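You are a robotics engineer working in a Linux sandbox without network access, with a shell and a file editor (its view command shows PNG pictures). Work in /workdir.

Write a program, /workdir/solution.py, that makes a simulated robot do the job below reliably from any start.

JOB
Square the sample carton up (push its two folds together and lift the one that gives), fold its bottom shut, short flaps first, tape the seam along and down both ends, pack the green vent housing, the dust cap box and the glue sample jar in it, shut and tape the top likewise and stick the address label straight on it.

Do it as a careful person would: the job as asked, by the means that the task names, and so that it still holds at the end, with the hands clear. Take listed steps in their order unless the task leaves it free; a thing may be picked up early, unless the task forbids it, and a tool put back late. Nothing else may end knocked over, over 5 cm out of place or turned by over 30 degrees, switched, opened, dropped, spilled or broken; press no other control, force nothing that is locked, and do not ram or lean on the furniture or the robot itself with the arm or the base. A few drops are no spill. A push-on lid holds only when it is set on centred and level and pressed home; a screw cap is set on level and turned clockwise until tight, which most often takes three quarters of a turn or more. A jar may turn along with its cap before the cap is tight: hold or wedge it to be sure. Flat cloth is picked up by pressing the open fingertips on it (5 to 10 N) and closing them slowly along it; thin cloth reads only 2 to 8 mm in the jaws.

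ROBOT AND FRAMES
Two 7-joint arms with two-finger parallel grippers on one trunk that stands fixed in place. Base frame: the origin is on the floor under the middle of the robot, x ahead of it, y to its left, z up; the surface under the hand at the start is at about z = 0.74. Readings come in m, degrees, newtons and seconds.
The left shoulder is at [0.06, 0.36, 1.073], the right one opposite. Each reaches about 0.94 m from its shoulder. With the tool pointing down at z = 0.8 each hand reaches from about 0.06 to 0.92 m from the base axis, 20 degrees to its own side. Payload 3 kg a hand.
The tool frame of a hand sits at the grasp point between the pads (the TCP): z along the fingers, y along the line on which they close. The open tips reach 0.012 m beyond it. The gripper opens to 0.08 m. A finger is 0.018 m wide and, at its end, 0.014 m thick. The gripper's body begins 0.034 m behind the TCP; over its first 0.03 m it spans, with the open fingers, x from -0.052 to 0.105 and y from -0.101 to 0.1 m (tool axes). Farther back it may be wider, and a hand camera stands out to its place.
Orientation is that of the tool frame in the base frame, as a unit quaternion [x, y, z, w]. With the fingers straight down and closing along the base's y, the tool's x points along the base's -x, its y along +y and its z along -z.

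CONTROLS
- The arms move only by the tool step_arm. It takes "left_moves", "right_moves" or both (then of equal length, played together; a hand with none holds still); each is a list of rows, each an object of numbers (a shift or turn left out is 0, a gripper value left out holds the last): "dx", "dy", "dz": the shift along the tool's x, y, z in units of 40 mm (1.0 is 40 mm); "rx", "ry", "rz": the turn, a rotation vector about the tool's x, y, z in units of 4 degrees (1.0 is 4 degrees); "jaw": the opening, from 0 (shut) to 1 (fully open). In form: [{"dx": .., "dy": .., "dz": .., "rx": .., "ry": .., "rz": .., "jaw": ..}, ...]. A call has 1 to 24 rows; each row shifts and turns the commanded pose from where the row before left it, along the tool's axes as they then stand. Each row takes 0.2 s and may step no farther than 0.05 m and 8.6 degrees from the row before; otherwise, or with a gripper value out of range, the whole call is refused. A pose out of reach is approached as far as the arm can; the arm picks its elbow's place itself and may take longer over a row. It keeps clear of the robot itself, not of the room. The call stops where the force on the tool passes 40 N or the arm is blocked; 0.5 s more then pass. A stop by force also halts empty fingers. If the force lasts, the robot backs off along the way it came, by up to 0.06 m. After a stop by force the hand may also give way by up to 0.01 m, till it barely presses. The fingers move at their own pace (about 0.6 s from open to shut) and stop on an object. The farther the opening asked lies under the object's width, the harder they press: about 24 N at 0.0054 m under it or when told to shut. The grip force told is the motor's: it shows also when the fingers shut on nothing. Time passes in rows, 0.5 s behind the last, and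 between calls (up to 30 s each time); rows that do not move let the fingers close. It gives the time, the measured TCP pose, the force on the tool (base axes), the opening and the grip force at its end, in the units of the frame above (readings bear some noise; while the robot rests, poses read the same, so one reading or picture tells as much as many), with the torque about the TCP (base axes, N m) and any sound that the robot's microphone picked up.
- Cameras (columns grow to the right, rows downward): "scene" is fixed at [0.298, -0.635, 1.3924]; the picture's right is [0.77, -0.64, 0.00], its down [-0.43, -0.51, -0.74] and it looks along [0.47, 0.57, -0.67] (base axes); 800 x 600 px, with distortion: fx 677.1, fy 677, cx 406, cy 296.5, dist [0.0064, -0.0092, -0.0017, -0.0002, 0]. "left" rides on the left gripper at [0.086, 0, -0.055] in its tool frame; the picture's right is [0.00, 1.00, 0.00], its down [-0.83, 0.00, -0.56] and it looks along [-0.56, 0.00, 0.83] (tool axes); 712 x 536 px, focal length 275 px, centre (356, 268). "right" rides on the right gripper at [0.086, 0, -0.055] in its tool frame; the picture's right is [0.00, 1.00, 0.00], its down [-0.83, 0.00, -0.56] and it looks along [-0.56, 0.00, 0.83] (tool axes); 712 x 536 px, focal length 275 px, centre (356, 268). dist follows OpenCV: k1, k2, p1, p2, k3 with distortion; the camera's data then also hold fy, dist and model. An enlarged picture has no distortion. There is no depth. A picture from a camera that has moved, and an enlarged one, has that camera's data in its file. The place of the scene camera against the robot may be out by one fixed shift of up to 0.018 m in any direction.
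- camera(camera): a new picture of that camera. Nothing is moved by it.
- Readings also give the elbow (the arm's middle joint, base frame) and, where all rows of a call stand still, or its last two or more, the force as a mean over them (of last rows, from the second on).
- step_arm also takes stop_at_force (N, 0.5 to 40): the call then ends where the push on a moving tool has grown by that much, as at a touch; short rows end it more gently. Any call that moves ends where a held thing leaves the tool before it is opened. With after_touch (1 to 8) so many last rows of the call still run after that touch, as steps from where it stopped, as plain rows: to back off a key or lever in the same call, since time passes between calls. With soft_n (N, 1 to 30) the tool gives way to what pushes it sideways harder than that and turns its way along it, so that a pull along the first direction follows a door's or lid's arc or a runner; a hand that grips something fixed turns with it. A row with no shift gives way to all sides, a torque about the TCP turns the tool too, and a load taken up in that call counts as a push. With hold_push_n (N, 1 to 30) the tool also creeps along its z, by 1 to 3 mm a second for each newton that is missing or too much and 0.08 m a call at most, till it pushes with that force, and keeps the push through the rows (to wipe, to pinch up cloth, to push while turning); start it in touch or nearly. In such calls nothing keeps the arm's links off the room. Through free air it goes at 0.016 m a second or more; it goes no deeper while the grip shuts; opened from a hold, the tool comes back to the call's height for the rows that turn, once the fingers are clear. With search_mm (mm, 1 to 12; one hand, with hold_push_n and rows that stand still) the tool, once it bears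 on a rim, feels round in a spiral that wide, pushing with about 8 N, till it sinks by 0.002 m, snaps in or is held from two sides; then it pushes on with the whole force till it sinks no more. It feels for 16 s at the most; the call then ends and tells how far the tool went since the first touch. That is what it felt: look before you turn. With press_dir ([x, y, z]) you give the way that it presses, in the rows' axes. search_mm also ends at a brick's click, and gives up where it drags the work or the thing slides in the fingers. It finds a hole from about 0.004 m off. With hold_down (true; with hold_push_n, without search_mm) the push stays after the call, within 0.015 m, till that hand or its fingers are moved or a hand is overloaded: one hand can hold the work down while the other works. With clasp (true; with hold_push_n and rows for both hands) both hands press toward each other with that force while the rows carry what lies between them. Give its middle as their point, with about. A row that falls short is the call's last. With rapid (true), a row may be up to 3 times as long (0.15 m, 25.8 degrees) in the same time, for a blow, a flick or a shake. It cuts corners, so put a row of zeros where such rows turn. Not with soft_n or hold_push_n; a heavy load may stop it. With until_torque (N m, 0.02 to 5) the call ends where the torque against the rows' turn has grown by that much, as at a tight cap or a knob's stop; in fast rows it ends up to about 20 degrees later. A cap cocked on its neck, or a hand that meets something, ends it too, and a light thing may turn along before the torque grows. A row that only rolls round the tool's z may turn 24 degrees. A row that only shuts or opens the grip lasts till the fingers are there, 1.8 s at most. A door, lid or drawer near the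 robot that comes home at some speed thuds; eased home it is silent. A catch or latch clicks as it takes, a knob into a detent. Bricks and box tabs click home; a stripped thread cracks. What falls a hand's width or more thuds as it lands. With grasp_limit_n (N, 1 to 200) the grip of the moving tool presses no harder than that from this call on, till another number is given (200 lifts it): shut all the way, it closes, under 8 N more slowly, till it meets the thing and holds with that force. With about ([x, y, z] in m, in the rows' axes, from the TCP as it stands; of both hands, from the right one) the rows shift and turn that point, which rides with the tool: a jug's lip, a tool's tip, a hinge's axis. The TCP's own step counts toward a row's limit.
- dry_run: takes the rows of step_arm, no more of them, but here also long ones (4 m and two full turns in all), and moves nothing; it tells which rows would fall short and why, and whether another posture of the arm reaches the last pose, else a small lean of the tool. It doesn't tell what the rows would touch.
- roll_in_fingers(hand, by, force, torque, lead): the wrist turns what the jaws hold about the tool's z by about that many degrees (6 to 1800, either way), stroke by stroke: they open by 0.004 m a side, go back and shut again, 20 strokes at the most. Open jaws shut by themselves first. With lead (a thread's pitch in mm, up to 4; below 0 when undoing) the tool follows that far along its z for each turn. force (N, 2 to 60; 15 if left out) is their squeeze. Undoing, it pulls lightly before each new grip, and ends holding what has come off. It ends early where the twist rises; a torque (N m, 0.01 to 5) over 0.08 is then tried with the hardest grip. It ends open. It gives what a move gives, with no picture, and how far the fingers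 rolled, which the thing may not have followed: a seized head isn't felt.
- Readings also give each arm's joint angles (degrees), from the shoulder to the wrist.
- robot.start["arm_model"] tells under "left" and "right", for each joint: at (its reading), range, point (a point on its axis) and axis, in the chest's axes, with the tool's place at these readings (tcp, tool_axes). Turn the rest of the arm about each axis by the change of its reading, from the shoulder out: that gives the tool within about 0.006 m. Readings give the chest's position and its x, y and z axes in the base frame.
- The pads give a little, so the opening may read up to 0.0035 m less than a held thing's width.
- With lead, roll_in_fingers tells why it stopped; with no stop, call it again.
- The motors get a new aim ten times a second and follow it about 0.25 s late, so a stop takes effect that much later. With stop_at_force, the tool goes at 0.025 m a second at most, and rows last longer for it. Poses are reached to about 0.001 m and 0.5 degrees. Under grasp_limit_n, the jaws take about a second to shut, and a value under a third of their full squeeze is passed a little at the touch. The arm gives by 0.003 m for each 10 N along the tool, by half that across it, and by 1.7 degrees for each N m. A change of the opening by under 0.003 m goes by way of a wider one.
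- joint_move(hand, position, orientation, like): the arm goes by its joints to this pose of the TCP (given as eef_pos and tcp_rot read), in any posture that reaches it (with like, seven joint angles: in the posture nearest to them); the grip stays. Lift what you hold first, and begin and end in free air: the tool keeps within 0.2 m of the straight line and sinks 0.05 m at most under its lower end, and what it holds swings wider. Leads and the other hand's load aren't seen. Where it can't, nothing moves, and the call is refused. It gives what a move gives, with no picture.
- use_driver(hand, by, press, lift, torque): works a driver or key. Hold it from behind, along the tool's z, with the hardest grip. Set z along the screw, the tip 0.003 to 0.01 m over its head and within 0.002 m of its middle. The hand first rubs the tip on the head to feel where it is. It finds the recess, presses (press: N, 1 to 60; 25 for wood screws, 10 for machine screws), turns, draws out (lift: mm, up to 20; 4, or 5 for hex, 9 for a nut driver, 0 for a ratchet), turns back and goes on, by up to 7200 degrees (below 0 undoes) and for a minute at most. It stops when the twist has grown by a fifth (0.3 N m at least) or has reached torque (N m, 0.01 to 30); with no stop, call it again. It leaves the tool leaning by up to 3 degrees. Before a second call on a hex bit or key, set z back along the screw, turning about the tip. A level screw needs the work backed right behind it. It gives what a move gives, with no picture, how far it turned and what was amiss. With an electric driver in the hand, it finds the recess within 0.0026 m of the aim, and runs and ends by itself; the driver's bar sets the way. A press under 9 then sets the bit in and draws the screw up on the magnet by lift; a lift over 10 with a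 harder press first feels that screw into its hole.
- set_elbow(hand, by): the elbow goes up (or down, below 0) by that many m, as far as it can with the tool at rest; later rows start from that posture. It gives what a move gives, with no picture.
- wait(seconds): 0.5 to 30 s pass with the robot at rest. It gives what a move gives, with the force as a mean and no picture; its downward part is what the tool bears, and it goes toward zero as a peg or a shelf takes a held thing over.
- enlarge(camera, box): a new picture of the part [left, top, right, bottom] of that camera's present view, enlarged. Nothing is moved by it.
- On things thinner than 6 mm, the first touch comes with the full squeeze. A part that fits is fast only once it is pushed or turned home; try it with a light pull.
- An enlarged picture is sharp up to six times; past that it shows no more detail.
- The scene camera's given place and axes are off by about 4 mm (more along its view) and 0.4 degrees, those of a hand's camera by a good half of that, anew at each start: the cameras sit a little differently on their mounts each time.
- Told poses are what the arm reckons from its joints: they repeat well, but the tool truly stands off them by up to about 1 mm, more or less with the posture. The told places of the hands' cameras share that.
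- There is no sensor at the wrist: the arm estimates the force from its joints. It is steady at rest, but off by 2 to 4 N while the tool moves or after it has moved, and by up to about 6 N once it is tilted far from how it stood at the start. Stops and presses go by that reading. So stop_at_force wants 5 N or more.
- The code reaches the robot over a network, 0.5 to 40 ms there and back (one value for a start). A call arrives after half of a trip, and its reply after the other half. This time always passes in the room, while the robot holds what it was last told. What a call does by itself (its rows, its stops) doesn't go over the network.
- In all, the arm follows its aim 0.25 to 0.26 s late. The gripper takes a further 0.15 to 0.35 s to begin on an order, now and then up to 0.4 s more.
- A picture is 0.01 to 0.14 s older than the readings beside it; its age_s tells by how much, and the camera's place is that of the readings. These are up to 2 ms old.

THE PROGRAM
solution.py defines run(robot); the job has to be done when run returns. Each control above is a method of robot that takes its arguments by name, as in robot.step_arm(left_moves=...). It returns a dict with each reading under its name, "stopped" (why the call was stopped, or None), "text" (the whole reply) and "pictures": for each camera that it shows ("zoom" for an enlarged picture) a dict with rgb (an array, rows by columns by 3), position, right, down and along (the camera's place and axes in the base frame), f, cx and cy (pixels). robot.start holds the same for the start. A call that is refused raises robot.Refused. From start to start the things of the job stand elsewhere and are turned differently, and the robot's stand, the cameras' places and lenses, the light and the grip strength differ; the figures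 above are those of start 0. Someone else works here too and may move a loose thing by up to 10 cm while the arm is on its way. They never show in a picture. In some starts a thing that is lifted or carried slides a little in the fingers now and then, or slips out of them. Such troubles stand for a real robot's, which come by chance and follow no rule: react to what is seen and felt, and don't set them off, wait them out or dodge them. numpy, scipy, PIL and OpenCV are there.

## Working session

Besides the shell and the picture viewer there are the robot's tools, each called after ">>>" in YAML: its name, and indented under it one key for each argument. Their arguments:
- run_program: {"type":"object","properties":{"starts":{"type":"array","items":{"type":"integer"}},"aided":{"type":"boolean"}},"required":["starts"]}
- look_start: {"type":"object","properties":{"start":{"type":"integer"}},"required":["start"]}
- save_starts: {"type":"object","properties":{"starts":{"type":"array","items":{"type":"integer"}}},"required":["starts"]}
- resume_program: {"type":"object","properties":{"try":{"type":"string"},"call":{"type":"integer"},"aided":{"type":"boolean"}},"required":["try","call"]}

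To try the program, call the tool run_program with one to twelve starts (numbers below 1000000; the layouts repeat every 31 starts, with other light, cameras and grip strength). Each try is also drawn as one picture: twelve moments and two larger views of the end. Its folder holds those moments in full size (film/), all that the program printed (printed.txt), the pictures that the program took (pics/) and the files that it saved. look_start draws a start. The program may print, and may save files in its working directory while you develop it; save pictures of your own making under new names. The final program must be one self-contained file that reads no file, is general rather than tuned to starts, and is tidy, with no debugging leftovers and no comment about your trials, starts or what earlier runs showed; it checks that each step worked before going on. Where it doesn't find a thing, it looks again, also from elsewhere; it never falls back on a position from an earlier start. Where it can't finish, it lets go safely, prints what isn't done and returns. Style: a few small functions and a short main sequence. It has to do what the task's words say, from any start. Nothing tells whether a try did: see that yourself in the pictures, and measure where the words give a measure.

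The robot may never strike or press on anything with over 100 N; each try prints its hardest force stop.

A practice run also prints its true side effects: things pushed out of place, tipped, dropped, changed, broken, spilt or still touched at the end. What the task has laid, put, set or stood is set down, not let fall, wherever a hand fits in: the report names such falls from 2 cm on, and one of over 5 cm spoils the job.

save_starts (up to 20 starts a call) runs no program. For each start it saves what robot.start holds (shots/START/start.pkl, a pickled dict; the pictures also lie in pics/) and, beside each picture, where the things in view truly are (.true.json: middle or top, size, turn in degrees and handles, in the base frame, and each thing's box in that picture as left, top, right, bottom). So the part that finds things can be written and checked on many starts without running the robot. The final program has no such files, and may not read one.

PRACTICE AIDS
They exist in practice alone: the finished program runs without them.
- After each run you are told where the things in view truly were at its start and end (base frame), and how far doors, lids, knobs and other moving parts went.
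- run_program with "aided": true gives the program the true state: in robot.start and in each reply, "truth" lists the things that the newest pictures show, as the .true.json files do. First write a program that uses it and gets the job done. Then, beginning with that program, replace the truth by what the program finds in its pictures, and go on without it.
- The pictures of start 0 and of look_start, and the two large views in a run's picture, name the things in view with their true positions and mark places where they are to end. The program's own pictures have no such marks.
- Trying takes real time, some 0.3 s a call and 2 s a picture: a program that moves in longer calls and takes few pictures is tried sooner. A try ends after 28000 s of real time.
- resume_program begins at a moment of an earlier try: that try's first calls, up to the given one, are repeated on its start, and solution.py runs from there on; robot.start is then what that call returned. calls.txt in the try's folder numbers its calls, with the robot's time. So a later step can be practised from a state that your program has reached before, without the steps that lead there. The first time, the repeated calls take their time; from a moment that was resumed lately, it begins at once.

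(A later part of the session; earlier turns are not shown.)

>>> run_program:
  starts: [30]
  aided: true

```text
start 30: the program ran to its end; ended at 10 s after 12 calls; force stops 0; side effects: lab label is still touched; picture: runs/042_start30/film.png
truly, at the start (base frame, m): sample carton middle [0.716, -0.231, 0.742], turned -75.0 degrees; green vent housing middle [0.597, 0.045, 0.755], turned 101.0 degrees; sample carton inside top [0.673, -0.242, 0.823], turned -75.0 degrees; dust cap box middle [0.622, 0.172, 0.758], turned -31.0 degrees; glue sample jar middle [0.641, -0.059, 0.762], turned 84.0 degrees; address label middle [0.885, 0.102, 0.815], turned -79.0 degrees; label feeder middle [0.91, 0.107, 0.777], turned -79.0 degrees; sample carton back bottom flap middle [0.669, -0.409, 0.751], turned to 0.0 degrees (shut 90.0, open 0.0); sample carton front bottom flap middle [0.627, -0.254, 0.742], turned to 0.0 degrees (shut 90.0, open 0.0); sample carton left bottom flap middle [0.621, -0.215, 0.748], turned to 0.0 degrees (shut 90.0, open 0.0); sample carton right bottom flap middle [0.683, -0.447, 0.745], turned to -0.0 degrees (shut 90.0, open 0.0); sample carton back wall middle [0.757, -0.385, 0.751], turned to 178.0 degrees (shut 90.0, open 0.0); sample carton left wall middle [0.705, -0.192, 0.748], turned to 2.0 degrees (shut 90.0, open 0.0); sample carton right wall middle [0.767, -0.424, 0.745], turned to 2.0 degrees (shut 90.0, open 0.0); sample carton left top flap middle [0.79, -0.17, 0.748], turned to 0.0 degrees (shut 90.0, open 0.0)
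truly, at the end (base frame, m): green vent housing middle [0.597, 0.045, 0.755], turned 101.0 degrees; sample carton inside top [0.673, -0.242, 0.823], turned -75.0 degrees; dust cap box middle [0.622, 0.172, 0.758], turned -31.0 degrees; glue sample jar middle [0.641, -0.059, 0.762], turned 84.0 degrees; address label middle [0.885, 0.102, 0.82], turned -79.0 degrees; label feeder middle [0.911, 0.107, 0.777], turned -79.0 degrees; sample carton left top flap middle [0.79, -0.17, 0.748], turned to 0.0 degrees (shut 90.0, open 0.0); sample carton front top flap middle [0.804, -0.207, 0.742], turned to 0.0 degrees (shut 90.0, open 0.0); sample carton left wall middle [0.705, -0.192, 0.748], turned to 2.0 degrees (shut 90.0, open 0.0); sample carton left bottom flap middle [0.621, -0.215, 0.748], turned to 0.0 degrees (shut 90.0, open 0.0); sample carton front bottom flap middle [0.627, -0.254, 0.742], turned to 0.0 degrees (shut 90.0, open 0.0); leaflet middle [1.062, -0.291, 0.873], turned -90.0 degrees; sample carton back top flap middle [0.845, -0.362, 0.751], turned to 0.0 degrees (shut 90.0, open 0.0); sample carton back wall middle [0.757, -0.385, 0.751], turned to 178.0 degrees (shut 90.0, open 0.0); sample carton right top flap middle [0.852, -0.402, 0.745], turned to -0.0 degrees (shut 90.0, open 0.0); sample carton right wall middle [0.767, -0.424, 0.745], turned to 2.0 degrees (shut 90.0, open 0.0)
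truly, parts that move: sample carton back bottom flap turns from 90 (shut) to 0 (open) degrees: 0 at the start, 0 to 0 on the way, 0 at the end; sample carton front bottom flap turns from 90 (shut) to 0 (open) degrees: 0 at the start, 0 to 0 on the way, 0 at the end; sample carton left bottom flap turns from 90 (shut) to 0 (open) degrees: 0 at the start, 0 to 0 on the way, 0 at the end; sample carton right bottom flap turns from 90 (shut) to 0 (open) degrees: -0 at the start, -0 to -0 on the way, -0 at the end; sample carton back wall turns from 90 (shut) to 0 (open) degrees: 178 at the start, 178 to 178 on the way, 178 at the end; sample carton left wall turns from 90 (shut) to 0 (open) degrees: 2 at the start, 2 to 2 on the way, 2 at the end; sample carton right wall turns from 90 (shut) to 0 (open) degrees: 2 at the start, 2 to 2 on the way, 2 at the end; sample carton left top flap turns from 90 (shut) to 0 (open) degrees: 0 at the start, 0 to 0 on the way, 0 at the end
```

```bash
cd /workdir && ./pr 260 | sed -E 's/ q\[[^]]*\]//' | tail -48; ./mo 3 520 -6
```

```text
runs/042_start30
{name: address label, centre: [0.885, 0.102, 0.815], size: [0.076, 0.114, 0.0], yaw: -79.0, tilt: 0, foot_top_z: [0.814, 0.816]}
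#1 2s l [660 100 950] e[0 0 0] a0.3 F[1 0 1] o0.0799
#1 2s r [ 739 -181 951] e[-1 -1 1] a0.3 F[1 1 0] o0.0799
#2 4s r [828 3 866] e[ 0 -1 1] a0.2 F[ 4 -1 1] o0.0799
 L [{name: address label, centre: [0.885, 0.102, 0.815], size: [0.076, 0.114, 0.0], yaw: -79.0, tilt: 0, foot_top_z: [0.814, 0.816]}, {name: label feeder, centre: [0.91, 0.107, 0.777], size: [0.12, 0.118, 0.075], yaw: -79.0, tilt: 0
#5 7s l [795 84 826] e[-1 -1 1] a0.3 F[-4 -2 4] o0.0401
#7 9s l [834 92 814] e[ 0 0 -1] a0.2 F[-3 -3 0] o0.0401
 L [{name: address label, centre: [0.885, 0.102, 0.815], size: [0.076, 0.114, 0.0], yaw: -79.0, tilt: 0, foot_top_z: [0.814, 0.816]}, {name: label feeder, centre: [0.91, 0.107, 0.777], size: [0.12, 0.118, 0.075], yaw: -79.0, tilt: 0
#10 10s grip l [835 92 824] e[ 1 0 10] a1.8 F[-7 2 16] o0.0055
 L [{name: address label, centre: [0.885, 0.102, 0.82], size: [0.076, 0.114, 0.0], yaw: -79.0, tilt: 0, foot_top_z: [0.815, 0.825]}, {name: label feeder, centre: [0.911, 0.107, 0.777], size: [0.12, 0.118, 0.075], yaw: -79.0, tilt: 0
```

View /workdir/v/m.jpg

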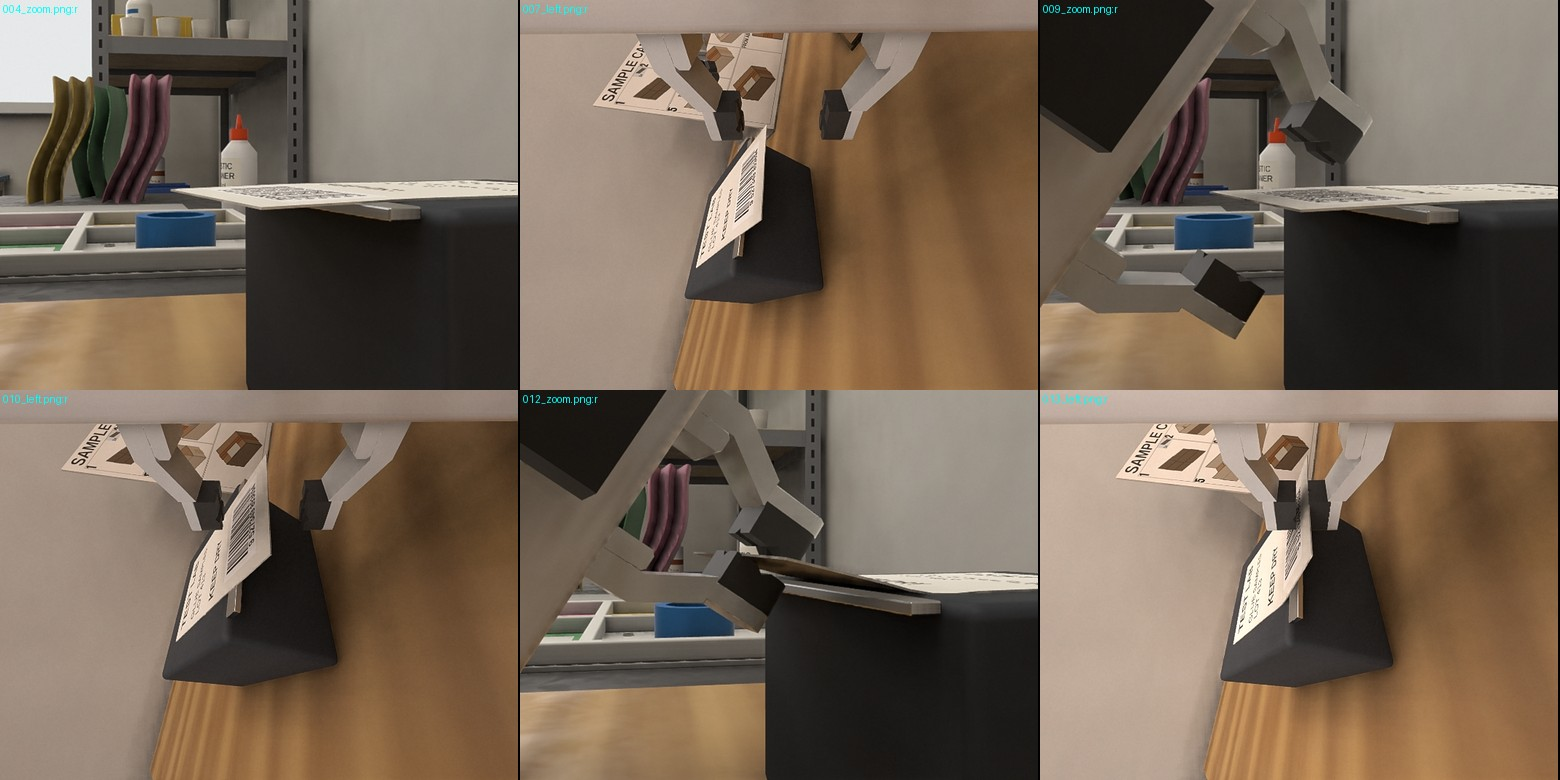

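```bash
cd /workdir && ls && ls dev runs | head -100 && cat mk pr mo
```

```text
__pycache__
dev
mk
mo
pics
pr
runs
shots
solution.py
start0
v
dev:
e1.py
e2.py
e3.py
fo.py
kin.py
lay.py
lib.py
lib0.py
mock.py
mont.py
off.py
sq.py
tail.py

runs:
003_start4
004_start4
005_start21
006_start21
007_start21
008_start21
009_start21
010_start21
011_start17
012_start17
013_start17
014_start17
015_start17
016_start17
017_start17
018_start17
019_start17
020_start17
021_start17
022_start17
023_start17
024_start17
025_start17
026_start17
027_start17
028_start17
029_start17
030_start17
031_start17
032_start17
033_start17
034_start17
035_start17
036_start17
037_start17
038_start17
039_start17
040_start17
041_start17
042_start30
#!/bin/bash
cd /workdir; cat dev/lib.py "$@" dev/tail.py > solution.py; python3 -m py_compile solution.py
#!/bin/bash
cd /workdir; D=$(ls -d runs/* | tail -1); echo $D; cut -c1-${1:-230} $D/printed.txt | tr -d "'" | grep -v '^ *$' | tr -s ' '
#!/bin/bash
# mo cols width first [count] : montage of last run's pictures
cd /workdir; D=${D:-$(ls -d runs/* | tail -1)}; python3 dev/mont.py v/m.jpg $1 $2 $(ls $D/pics/*.png | grep -E "${G:-.}" | tail -n $3 | head -n ${4:-99} | sed -E "s/(${R:-left|right|zoom}).png/\1.png:r/")
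```

```bash
cd /workdir && cat dev/lib.py && cat dev/sq.py
```

```text
import json, pickle, time
import numpy as np
import cv2
from scipy.spatial.transform import Rotation as Rot

np.set_printoptions(precision=4, suppress=True, linewidth=200)
def rz(d): return Rot.from_euler("z", d, degrees=True).as_matrix()
def ry(d): return Rot.from_euler("y", d, degrees=True).as_matrix()
def rx(d): return Rot.from_euler("x", d, degrees=True).as_matrix()
def V(*a): return np.array(a, float)
def sin(d): return np.sin(np.radians(d))
def cos(d): return np.cos(np.radians(d))
DOWN = np.diag([-1.0, 1.0, -1.0])
TABLE = 0.74

def T(p=(0, 0, 0), R=np.eye(3)):
    M = np.eye(4); M[:3, :3] = R; M[:3, 3] = p
    return M
inv = np.linalg.inv
def ang(A, B): return np.degrees(Rot.from_matrix(A[:3, :3].T @ B[:3, :3]).magnitude())
def dist(A, B): return np.linalg.norm(A[:3, 3] - B[:3, 3])
def blend(A, B, t):
    rv = Rot.from_matrix(A[:3, :3].T @ B[:3, :3]).as_rotvec()
    return T(A[:3, 3] * (1 - t) + B[:3, 3] * t, A[:3, :3] @ Rot.from_rotvec(rv * t).as_matrix())

def proj(pic, P):
    d = np.atleast_2d(P) - pic["position"]
    z = d @ pic["along"]
    return np.stack([pic["cx"] + pic["f"] * (d @ pic["right"]) / z, pic["cy"] + pic["f"] * (d @ pic["down"]) / z], -1)

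class Bot:
    def __init__(s, robot):
        s.robot = robot; s.r = robot.start; s.n = 0
        s.cmd = {h: s.pose(h) for h in ("left", "right")}
        s.T = {}
        s.upd(s.r)
    def upd(s, r):
        s.fresh = {t["name"].replace("sample carton ", ""): t for t in r.get("truth", [])}
        s.T.update(s.fresh)
    def call(s, name, **kw):
        r = getattr(s.robot, name)(**kw); s.n += 1
        if "left_eef_pos" in r: s.r = r
        s.upd(r)
        return r
    def pose(s, h): return T(s.r[h + "_eef_pos"], Rot.from_quat(s.r[h + "_tcp_rot"]).as_matrix())
    def force(s, h): return np.array(s.r[h + "_force"])
    def sync(s, *hs):
        for h in hs or ("left", "right"): s.cmd[h] = s.pose(h)
    def go(s, left=None, right=None, jaw=None, step=0.04, turn=8, hold=0, tag="", **kw):
        P = {h: ([w] if isinstance(w, np.ndarray) else list(w)) for h, w in (("left", left), ("right", right)) if w is not None}
        jaws = jaw if isinstance(jaw, dict) else {h: jaw for h in P}
        cur = {h: s.cmd[h] for h in P}
        dense = {h: [] for h in P}
        for i in range(max(map(len, P.values()))):
            nxt = {h: P[h][min(i, len(P[h]) - 1)] for h in P}
            n = int(max(max(1, np.ceil(dist(cur[h], nxt[h]) / step), np.ceil(ang(cur[h], nxt[h]) / turn)) for h in P))
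            for h in P: dense[h] += [blend(cur[h], nxt[h], (k + 1) / n) for k in range(n)]
            cur = nxt
        for h in P: dense[h] += [cur[h]] * hold
        N = len(next(iter(dense.values())))
        for i in range(0, N, 24):
            args = {}
            for h in P:
                rows = []; A = s.cmd[h]
                for k, B in enumerate(dense[h][i:i + 24]):
                    D = inv(A) @ B
                    v = np.r_[D[:3, 3] / 0.04, Rot.from_matrix(D[:3, :3]).as_rotvec(degrees=True) / 4]
                    row = dict(zip(("dx", "dy", "dz", "rx", "ry", "rz"), np.round(v, 6).tolist()))
                    if jaws.get(h) is not None: row["jaw"] = float((jaws[h][min(i + k, len(jaws[h]) - 1)] if np.ndim(jaws[h]) else jaws[h]) / 0.08)
                    rows.append(row); A = B
                args[h + "_moves"] = rows; s.cmd[h] = A
            r = s.call("step_arm", **args, **kw)
            s.show(tag, P)
            if r["stopped"] or "hold_push_n" in kw or "soft_n" in kw:
                s.sync(*P)
            if "out of reach" in r["text"]: raise RuntimeError(r["text"][r["text"].index("out of reach"):][:500])
            if r["stopped"] and "as was asked" not in r["stopped"]: raise RuntimeError(r["stopped"])
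            if r["stopped"]: return False
        return True
    def show(s, tag, hs):
        r = s.r
        keys = set(k for k in r)
        extra = [l[:110] for l in r["text"].split("\n") if not (l.startswith(("left_", "right_", "chest", "clock", "stops so far")) or "joints allow" in l)]
        for h in hs:
            M = s.pose(h)
            print(f"#{s.n} {r['clock']:.0f}s {tag} {h[0]} {np.round(M[:3,3]*1000).astype(int)} e{np.round((M[:3,3]-s.cmd[h][:3,3])*1000).astype(int)} a{ang(M, s.cmd[h]):.1f} F{np.round(r[h+'_force']).astype(int)} o{r[h+'_opening']} q{np.round(r[h+'_joint angles']).astype(int)}", *extra)
    def jmove(s, h, M, like=None, tag="jm"):
        kw = dict(like=[float(x) for x in like]) if like is not None else {}
        s.call("joint_move", hand=h, position=M[:3, 3].tolist(), orientation=Rot.from_matrix(M[:3, :3]).as_quat().tolist(), **kw)
        s.cmd[h] = M; s.show(tag, [h]); s.sync(h)
    def grip(s, h, w, **kw): s.go(**{h: s.cmd[h]}, jaw=w, tag="grip", **kw); return s.r[h + "_opening"]
    def pic(s, cam): return s.call("camera", camera=cam)["pictures"][cam]
    def zoom(s, cam, P, half):
        if cam == "scene":
            if not hasattr(s, "scene"): s.scene = s.pic("scene")
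            pic = s.scene; H, W = 600, 800
        else:
            M = s.pose(cam); H, W = 536, 712; R = M[:3, :3]
            pic = dict(position=M[:3, 3] + R @ V(.086, 0, -.055), right=R[:, 1], down=R @ V(-.827, 0, -.562), along=R @ V(-.562, 0, .827), f=275, cx=356, cy=268)
        u, v = proj(pic, P)[0]
        k = half * pic["f"] / ((np.array(P) - pic["position"]) @ pic["along"])
        box = [int(max(0, u - k)), int(max(0, v - k * .75)), int(min(W, u + k)), int(min(H, v + k * .75))]
        try: return s.call("enlarge", camera=cam, box=box)["pictures"]["zoom"]
        except s.robot.Refused as e: print("zoom refused", e)
    def state(s, tag=""):
        F = s.fresh
        c = F.get("sample carton")
        g = lambda n: f"{F[n]['now']:.1f}" if n in F else "?"
        print("   ST", tag, (c["centre"], c["yaw"], c["tilt"]) if c else None, "wall", g("left wall") if "left wall" in F else g("right wall"),
              *[e + "(l,r,f,b) " + " ".join(g(f"{w} {e} flap") for w in ("left", "right", "front", "back")) for e in ("bottom", "top")])

ROLLER = V(.1405, -.0495, 0)
H = T([-.04, -.017, 0], DOWN)
def gun_at(p, phi, yaw=0):
    # travel along -X (turned by yaw); phi: forward lean
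    R0 = np.column_stack([V(0, 0, -1), V(1, 0, 0), V(0, -1, 0)])
    return T(p, rz(yaw) @ ry(-phi) @ R0) @ T(-ROLLER)

def cframe(b):
    c = b.T["sample carton"]
    return T([c["centre"][0], c["centre"][1], TABLE], rz(c["yaw"] + 90))

def drag(b, C, C1):
    at = lambda C, z: C @ T([0, -.11, z + .012], DOWN)
    b.go(right=at(C, .06), jaw=.08)
    b.go(right=at(C, .018), step=.02)
    b.go(right=at(C, .007), step=.004, hold=1, tag="press")
    b.go(right=at(C1, .007), step=.008, turn=2, tag="drag"); b.state()
    b.go(right=at(C1, .06))

def lstop(C, t, y=.1205, z=.001):
    return C @ T([0, y, z + .018 * sin(t)], rx(-t) @ rz(-90) @ DOWN) @ T([.009, 0, -.012])
def rside(C, y, z, t=0):
    return C @ T([0, y, z], rx(t) @ rz(90) @ DOWN) @ T([.009, 0, -.012])
def rpad(C, y, z, t):
    return C @ T([0, y, z], rx(t) @ DOWN) @ T([0, .04, -.012])
def rtop(C, a, dz, t):
    return C @ T([0, -.12 - .16 * cos(a) + .078, .006 + .16 * sin(a) + dz], rx(t) @ DOWN) @ T([0, -.04, -.012])

def stage1(b, C):
    b.go(left=lstop(C, 0, .135, .08), right=rside(C, -.292, .08), jaw=.05)
    b.go(left=lstop(C, 0, .135, .015), right=rside(C, -.292, .015))
    b.go(left=lstop(C, 0, .135, -.001), right=rside(C, -.292, .001), step=.006)
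    b.go(left=lstop(C, 0, .117, -.001), right=rside(C, -.277, .001), step=.004, tag="touch")
    b.go(right=rside(C, -.277, .008))
    b.go(left=lstop(C, 0, .107, -.001), right=rside(C, -.267, .008), step=.003, hold=2, tag="push"); b.state()
    def both(a):
        over = np.interp(a, [5, 12, 25, 50, 90], [.013, .009, .005, .003, .002])
        return (lstop(C, np.interp(a, [20, 65], [0, 34]), .12 + .003 * sin(a) - over, np.interp(a, [20, 65], [-.001, .001])),
                rside(C, -.12 - .16 * cos(a) - .003 * sin(a) + over, .16 * sin(a) - np.interp(a, [5, 25], [.004, .008])))
    for aa in (np.arange(6, 21, 2), np.arange(20, 61, 4), np.arange(60, 85, 4), np.arange(80, 49, -5), np.arange(50, 34, -5), np.arange(35, 19, -5)):
        L, R = zip(*[both(a) for a in aa])
        b.go(left=L, right=R, tag="arc"); b.state()
    b.go(right=[rside(C, -.29, .06), rside(C, -.29, .16)]); b.state()

def palm(M, s, half, t, th=0):
    # fingertips on the wall at y = s*half of frame M; camera outward; t: tilt from the wall
    return M @ T([0, 0, 0], ry(th)) @ T([0, s * half, 0], rx(-s * t) @ rz(-s * 90) @ DOWN) @ T([.009 * np.clip((90 - t) / 10, -1, 1), 0, -.012])

def tube(b):
    c = lambda n: np.array(b.T[n]["centre"])
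    print("   fresh", [k for k in b.fresh if "wall" in k or k == "sample carton"])
    return (c("sample carton") + c("back wall")) / 2

def upend(b, C):
    c = tube(b)
    M = T(c, C[:3, :3])
    both = lambda M, half, t=48, th=-45: dict(left=palm(M, 1, half, t, th), right=palm(M, -1, half, t, th))
    b.go(**both(T([0, 0, .12]) @ M, .2, 20, 0), jaw=.04)
    b.go(**both(T([0, 0, .08]) @ M, .15))
    b.go(**both(M, .14))
    b.go(**both(M, .118), step=.005, tag="clasp"); b.state()
    path = [both(T([0, 0, .085]) @ M @ T(R=ry(a)), .118) for a in np.arange(0, 91, 5)]
    b.go(left=[p["left"] for p in path], right=[p["right"] for p in path], step=.02, tag="turn"); b.state()
    b.pic("scene")
    M = T([c[0], c[1], TABLE + .132], M[:3, :3] @ ry(90))
    b.go(**both(M, .118), step=.008, tag="down"); b.state()
    b.go(**both(M, .15), step=.008); b.state()
    b.go(**both(T([0, 0, .08]) @ M, .19))
    b.go(**both(T([0, 0, .2]) @ M, .19, 0, -90))
```

```bash
cd /workdir && cat dev/fo.py && cat dev/e2.py
```

```text
def bframe(b):
    # carton frame on the table: +y along the seam toward the left hand
    c = lambda n: np.array(b.T[n]["centre"])
    i = b.T["inside"]; yaw = (b.T["sample carton"]["yaw"] + 90 + 45) % 180 - 45
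    F = b.fresh
    if "left wall" in F and "right wall" in F:
        m = (c("left wall") + c("right wall")) / 2; d = c("left wall") - c("right wall")
        yaw = (np.degrees(np.arctan2(d[1], d[0])) - 90 + 45) % 180 - 45
    else: m = i["top"]; print("   (from inside)")
    print("   B", np.round(m, 4), round(yaw, 1))
    return T([m[0], m[1], TABLE], rz(yaw))

def swing(b, B0, B1):
    at = lambda B, z: B @ T([0, -.1215, z], DOWN)
    b.go(right=at(B0, .3), jaw=.03)
    b.go(right=at(B0, .238), step=.02)
    b.grip("right", 0)
    b.go(right=[at(blend(B0, B1, t), .24) for t in np.linspace(0, 1, 20)], tag="swing"); b.state()
    b.grip("right", .03)
    b.go(right=at(B1, .3))

def endpush(B, s, hz, a, r):
    # inner fingertip on the short flap at end s, flap angle a
    y = .12 - r * sin(a) + .003 * cos(a); z = hz + r * cos(a) + .003 * sin(a)
    return B @ T([0, s * y, z], rx(-s * np.interp(a, [10, 80], [0, 10])) @ DOWN) @ T([0, s * np.interp(a, [70, 95], [.054, .042]), -.012])

def sidepush(B, s, y, hz, a, r):
    x = .08 - r * sin(a) + .003 * cos(a); z = hz + r * cos(a) + .003 * sin(a)
    return B @ T([s * (x + np.interp(a, [80, 100], [.054, .04])), y, z + .012], rz(-90) @ DOWN)

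def sidepush(B, s, hz, a, r, t=25):
    x = .08 - r * sin(a) + .003 * cos(a); z = hz + r * cos(a) + .003 * sin(a)
    return B @ T([s * x, 0, z], rz(-90) @ rx(-s * t) @ rz(-s * 90) @ DOWN) @ T([.009 * np.clip((90 - t - a) / 10, -1, 1), 0, -.012])

def sidepush(B, s, hz, a, r, t=25):
    x = .08 - r * sin(a) + .003 * cos(a); z = hz + r * cos(a) + .003 * sin(a)
    p = 18 if s > 0 else 0
    return B @ T([s * x, 0, z + .012 * sin(p)], rx(-p) @ rz(-90) @ rx(-s * t) @ rz(-s * 90) @ DOWN) @ T([.009 * np.clip((90 - t - a) / 10, -1, 1), 0, -.012])

def claw(B, y, z, w=.08, tau=28, t=70, x=.02):
    return B @ T([x, y, z], ry(-tau) @ rx(-t) @ rz(-90) @ DOWN) @ T([-.008, w / 2 + .011, -.011])

def straddle(B, y, z, x=0, t=40, tau=0):
    return B @ T([x, y, z], ry(-tau) @ rx(-t) @ rz(-90) @ DOWN) @ T([-.008, 0, -.011])

def swing(b, B0, B1):
    at = lambda B, z: dict(left=B @ T([0, .1215, z], DOWN), right=B @ T([0, -.1215, z], DOWN))
    b.go(**at(B0, .29), jaw=.04)
    b.go(**at(B0, .24), step=.02)
    b.go(**at(B0, .24), jaw=0, tag="pinch")
    P = [at(blend(B0, B1, t), .243) for t in np.linspace(0, 1, 12)]
    b.go(left=[p["left"] for p in P], right=[p["right"] for p in P], tag="swing")
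    b.go(**at(B1, .24)); b.go(**at(B1, .24), jaw=.04); b.state()
    b.go(**at(B1, .29))

def shut(b, B, hz):
    hl = hz + .004
    S = B @ T([-.015, 0, 0])
    out = lambda z, y=.145: S @ T([0, -y, hz + z], DOWN)
    b.go(left=straddle(S, .16, hz + .11, t=50), right=out(.11), jaw=dict(left=.08, right=0))
    b.go(left=straddle(S, .14, hz + .032, t=50), right=out(.06, .15))
    b.go(right=out(.054, .178))
    b.go(right=out(.054, .178), jaw=.08, hold=2); b.state()
    r = lambda a: np.interp(a, [0, 60], [.032, .03])
    for aa in (np.linspace(2, 20, 5), np.linspace(25, 60, 8), np.linspace(65, 102, 8)):
        b.go(left=[straddle(S, .12 - r(a) * sin(a) + .003 * cos(a) + .016 * max(0, sin(40 - a)), hz + r(a) * cos(a) + .003 * sin(a), t=50) for a in aa],
             right=[endpush(S, -1, hz, a, np.interp(a, [0, 70, 95], [.042, .038, .026])) for a in aa], tag="short"); b.state()
    b.go(left=[straddle(S, .105, hz + .025, t=50), straddle(S, .145, hz + .04, t=50), claw(B, .145, hz + .035)], step=.015); b.state()
    b.go(left=[claw(B, .12 - .026 * sin(a) + .003 * cos(a), hz + .026 * cos(a) + .003 * sin(a) - .004 * (a > 80), x=.018) for a in range(30, 101, 10)], tag="claw"); b.state()
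    b.pic("left")
    def draw(a):
        d = V(.08 - .054 * sin(a) + .003 * cos(a) - .018, .004 + .054 * cos(a) + .003 * sin(a) + .001)
        n = np.linalg.norm(d); w = np.sqrt(n * n - .021 ** 2) - .011
        return claw(B, .096, hz - .004, w, np.degrees(np.arctan2(d[1], d[0]) - np.arcsin(.021 / n)), x=.018), w
    for aa in (np.arange(0, 21, 5), np.arange(25, 46, 5)):
        P, ww = zip(*[draw(a) for a in aa])
        b.go(left=[b.cmd["left"], *P], jaw=ww, hold=2, tag="draw"); b.state()
    b.pic("right")
    up = T([0, 0, .06])
    assert b.T["back bottom flap"]["now"] > 30
    b.go(right=[out(.11), B @ T([-.1, -.12, hz + .12], DOWN), up @ sidepush(B, -1, hl, -15, .06), sidepush(B, -1, hl, -15, .06)], jaw=.06); b.state()
    R = lambda a: np.interp(a, [0, 90], [.055, .04])
    b.go(right=[sidepush(B, -1, hl, a, R(a)) for a in range(0, 61, 6)], tag="two"); b.state()
    b.go(left=[claw(B, .096, hz + .003, .03), claw(B, .135, hz + .02, .03)], step=.01); b.state()
    b.go(right=[sidepush(B, -1, hl, a, R(a)) for a in range(60, 97, 6)], tag="two"); b.state()
    b.go(left=[straddle(B, .14, hl + .075, .035), straddle(B, .09, hl + .06, .035)], jaw=.08); b.state()
    b.go(left=[straddle(B, .09, hl + .045, 0), straddle(B, .09, hl + .001, 0)], step=.006, hold=2, tag="straddle"); b.state()
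    b.go(right=[up @ b.cmd["right"], T([.68, -.45, 1.0], rz(70) @ DOWN)]); b.state()

def flap_push(B, side, hz, a, r, tilt):
    # side: direction (deg, in B) of the wall's outward normal; inner fingertip on the flap bent by a
    half = .12 if side % 180 else .08
    y = half - r * sin(a) + .003 * cos(a); z = hz + r * cos(a) + .003 * sin(a)
    return B @ T(R=rz(side - 90)) @ T([0, y, z], rx(-tilt) @ DOWN) @ T([0, np.interp(a + tilt, [80, 110], [.054, .04]), -.012])
FLIP = T(R=rz(180))

def anchor(B, z, y=.04, x=.066, t=30):
    return B @ T([x, y, z], rz(-90) @ rx(-t) @ rz(-90) @ DOWN) @ T([-.008, 0, -.011])

def flip(b, B, way=1):
    def both(z, half, t, th, y=0):
        M = B @ T([0, y, z], rz(-90))
        f = lambda s: M @ T(R=ry(th)) @ T([0, s * half, 0], rx(-s * t) @ rz(-s * 90) @ DOWN) @ T([0, 0, -.012 - .009 * abs(np.tan(np.radians(90 - t)) if abs(90 - t) < 45 else 1)])
        return dict(left=f(1), right=f(-1))
    path = lambda P: {h: [p[h] for p in P] for h in ("left", "right")}
    b.go(**both(.26, .15, 20, 0), jaw=.05)
    b.go(**path([both(.19, .12, 70, 0), both(.131, .10, 75, 0)]))
    b.go(**both(.131, .078, 75, 0), step=.005, hold=1, tag="clasp"); b.state()
    b.go(**path([both(.2, .078, 90, 0)] + [both(.2, .078, 90, way * a) for a in range(0, 181, 6)]), step=.02, tag="roll"); b.state()
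    b.go(**path([both(.1, .078, 115, way * 180), both(.065, .078, 115, way * 180)]), step=.02)
    b.go(**both(.052, .078, 115, way * 180), step=.005, hold=1, tag="down"); b.state()
    b.go(**both(.054, .11, 115, way * 180), step=.01); b.state()
    b.go(**path([both(.24, .12, 90, 180 - a) for a in range(0, 181, 15)] + [both(.26, .14, 20, 0)]), tag="back")

def flap_pull(B, side, hz, a, r, tilt):
    half = .12 if side % 180 else .08
    return B @ T(R=rz(side - 90)) @ T([0, half - r * sin(a), hz + r * cos(a)], rx(-tilt) @ DOWN) @ T([0, np.interp(a + tilt, [-100, -80], [.054, .04]), -.012])

def inside(B, y, z, sigma, tau=28, x=-.018):
    # camera toward -x of the carton, top of the hand leaning to +x and toward the middle
    return B @ T([x, y, z], rx(sigma) @ ry(tau) @ DOWN)

def tab(L, x, z=0, t=35):
    # label frame: x from the free end toward the feeder; jaws close nearly vertically
    return L @ T([x, 0, z], ry(-(90 - t)) @ rz(-90) @ DOWN)

def run(robot):
    b = Bot(robot)
    l = b.T["address label"]; print(l)
    L = T(l["centre"], rz(l["yaw"] + 90))
    def st(): print("   L", [{k: v for k, v in t.items() if k != "box"} for n, t in b.fresh.items() if "label" in n])
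    b.go(left=T([.66, .1, .95], rz(-80) @ DOWN), right=T([.74, -.18, .95], rz(70) @ ry(-35) @ DOWN))
    b.go(right=L @ T([-.075, -.085, .05], rz(68) @ ry(-55) @ DOWN))
    b.pic("right"); b.zoom("right", (L @ V(-.04, 0, 0, 1))[:3], .07); st()
    b.go(left=[tab(L, -.12, .06), tab(L, -.09, .01)], jaw=.04); b.pic("left")
    b.go(left=tab(L, -.052, 0), step=.005, hold=2); b.zoom("right", (L @ V(-.04, 0, 0, 1))[:3], .07); b.pic("left"); st()
    b.grip("left", 0); b.zoom("right", (L @ V(-.04, 0, 0, 1))[:3], .07); b.pic("left"); st()
```

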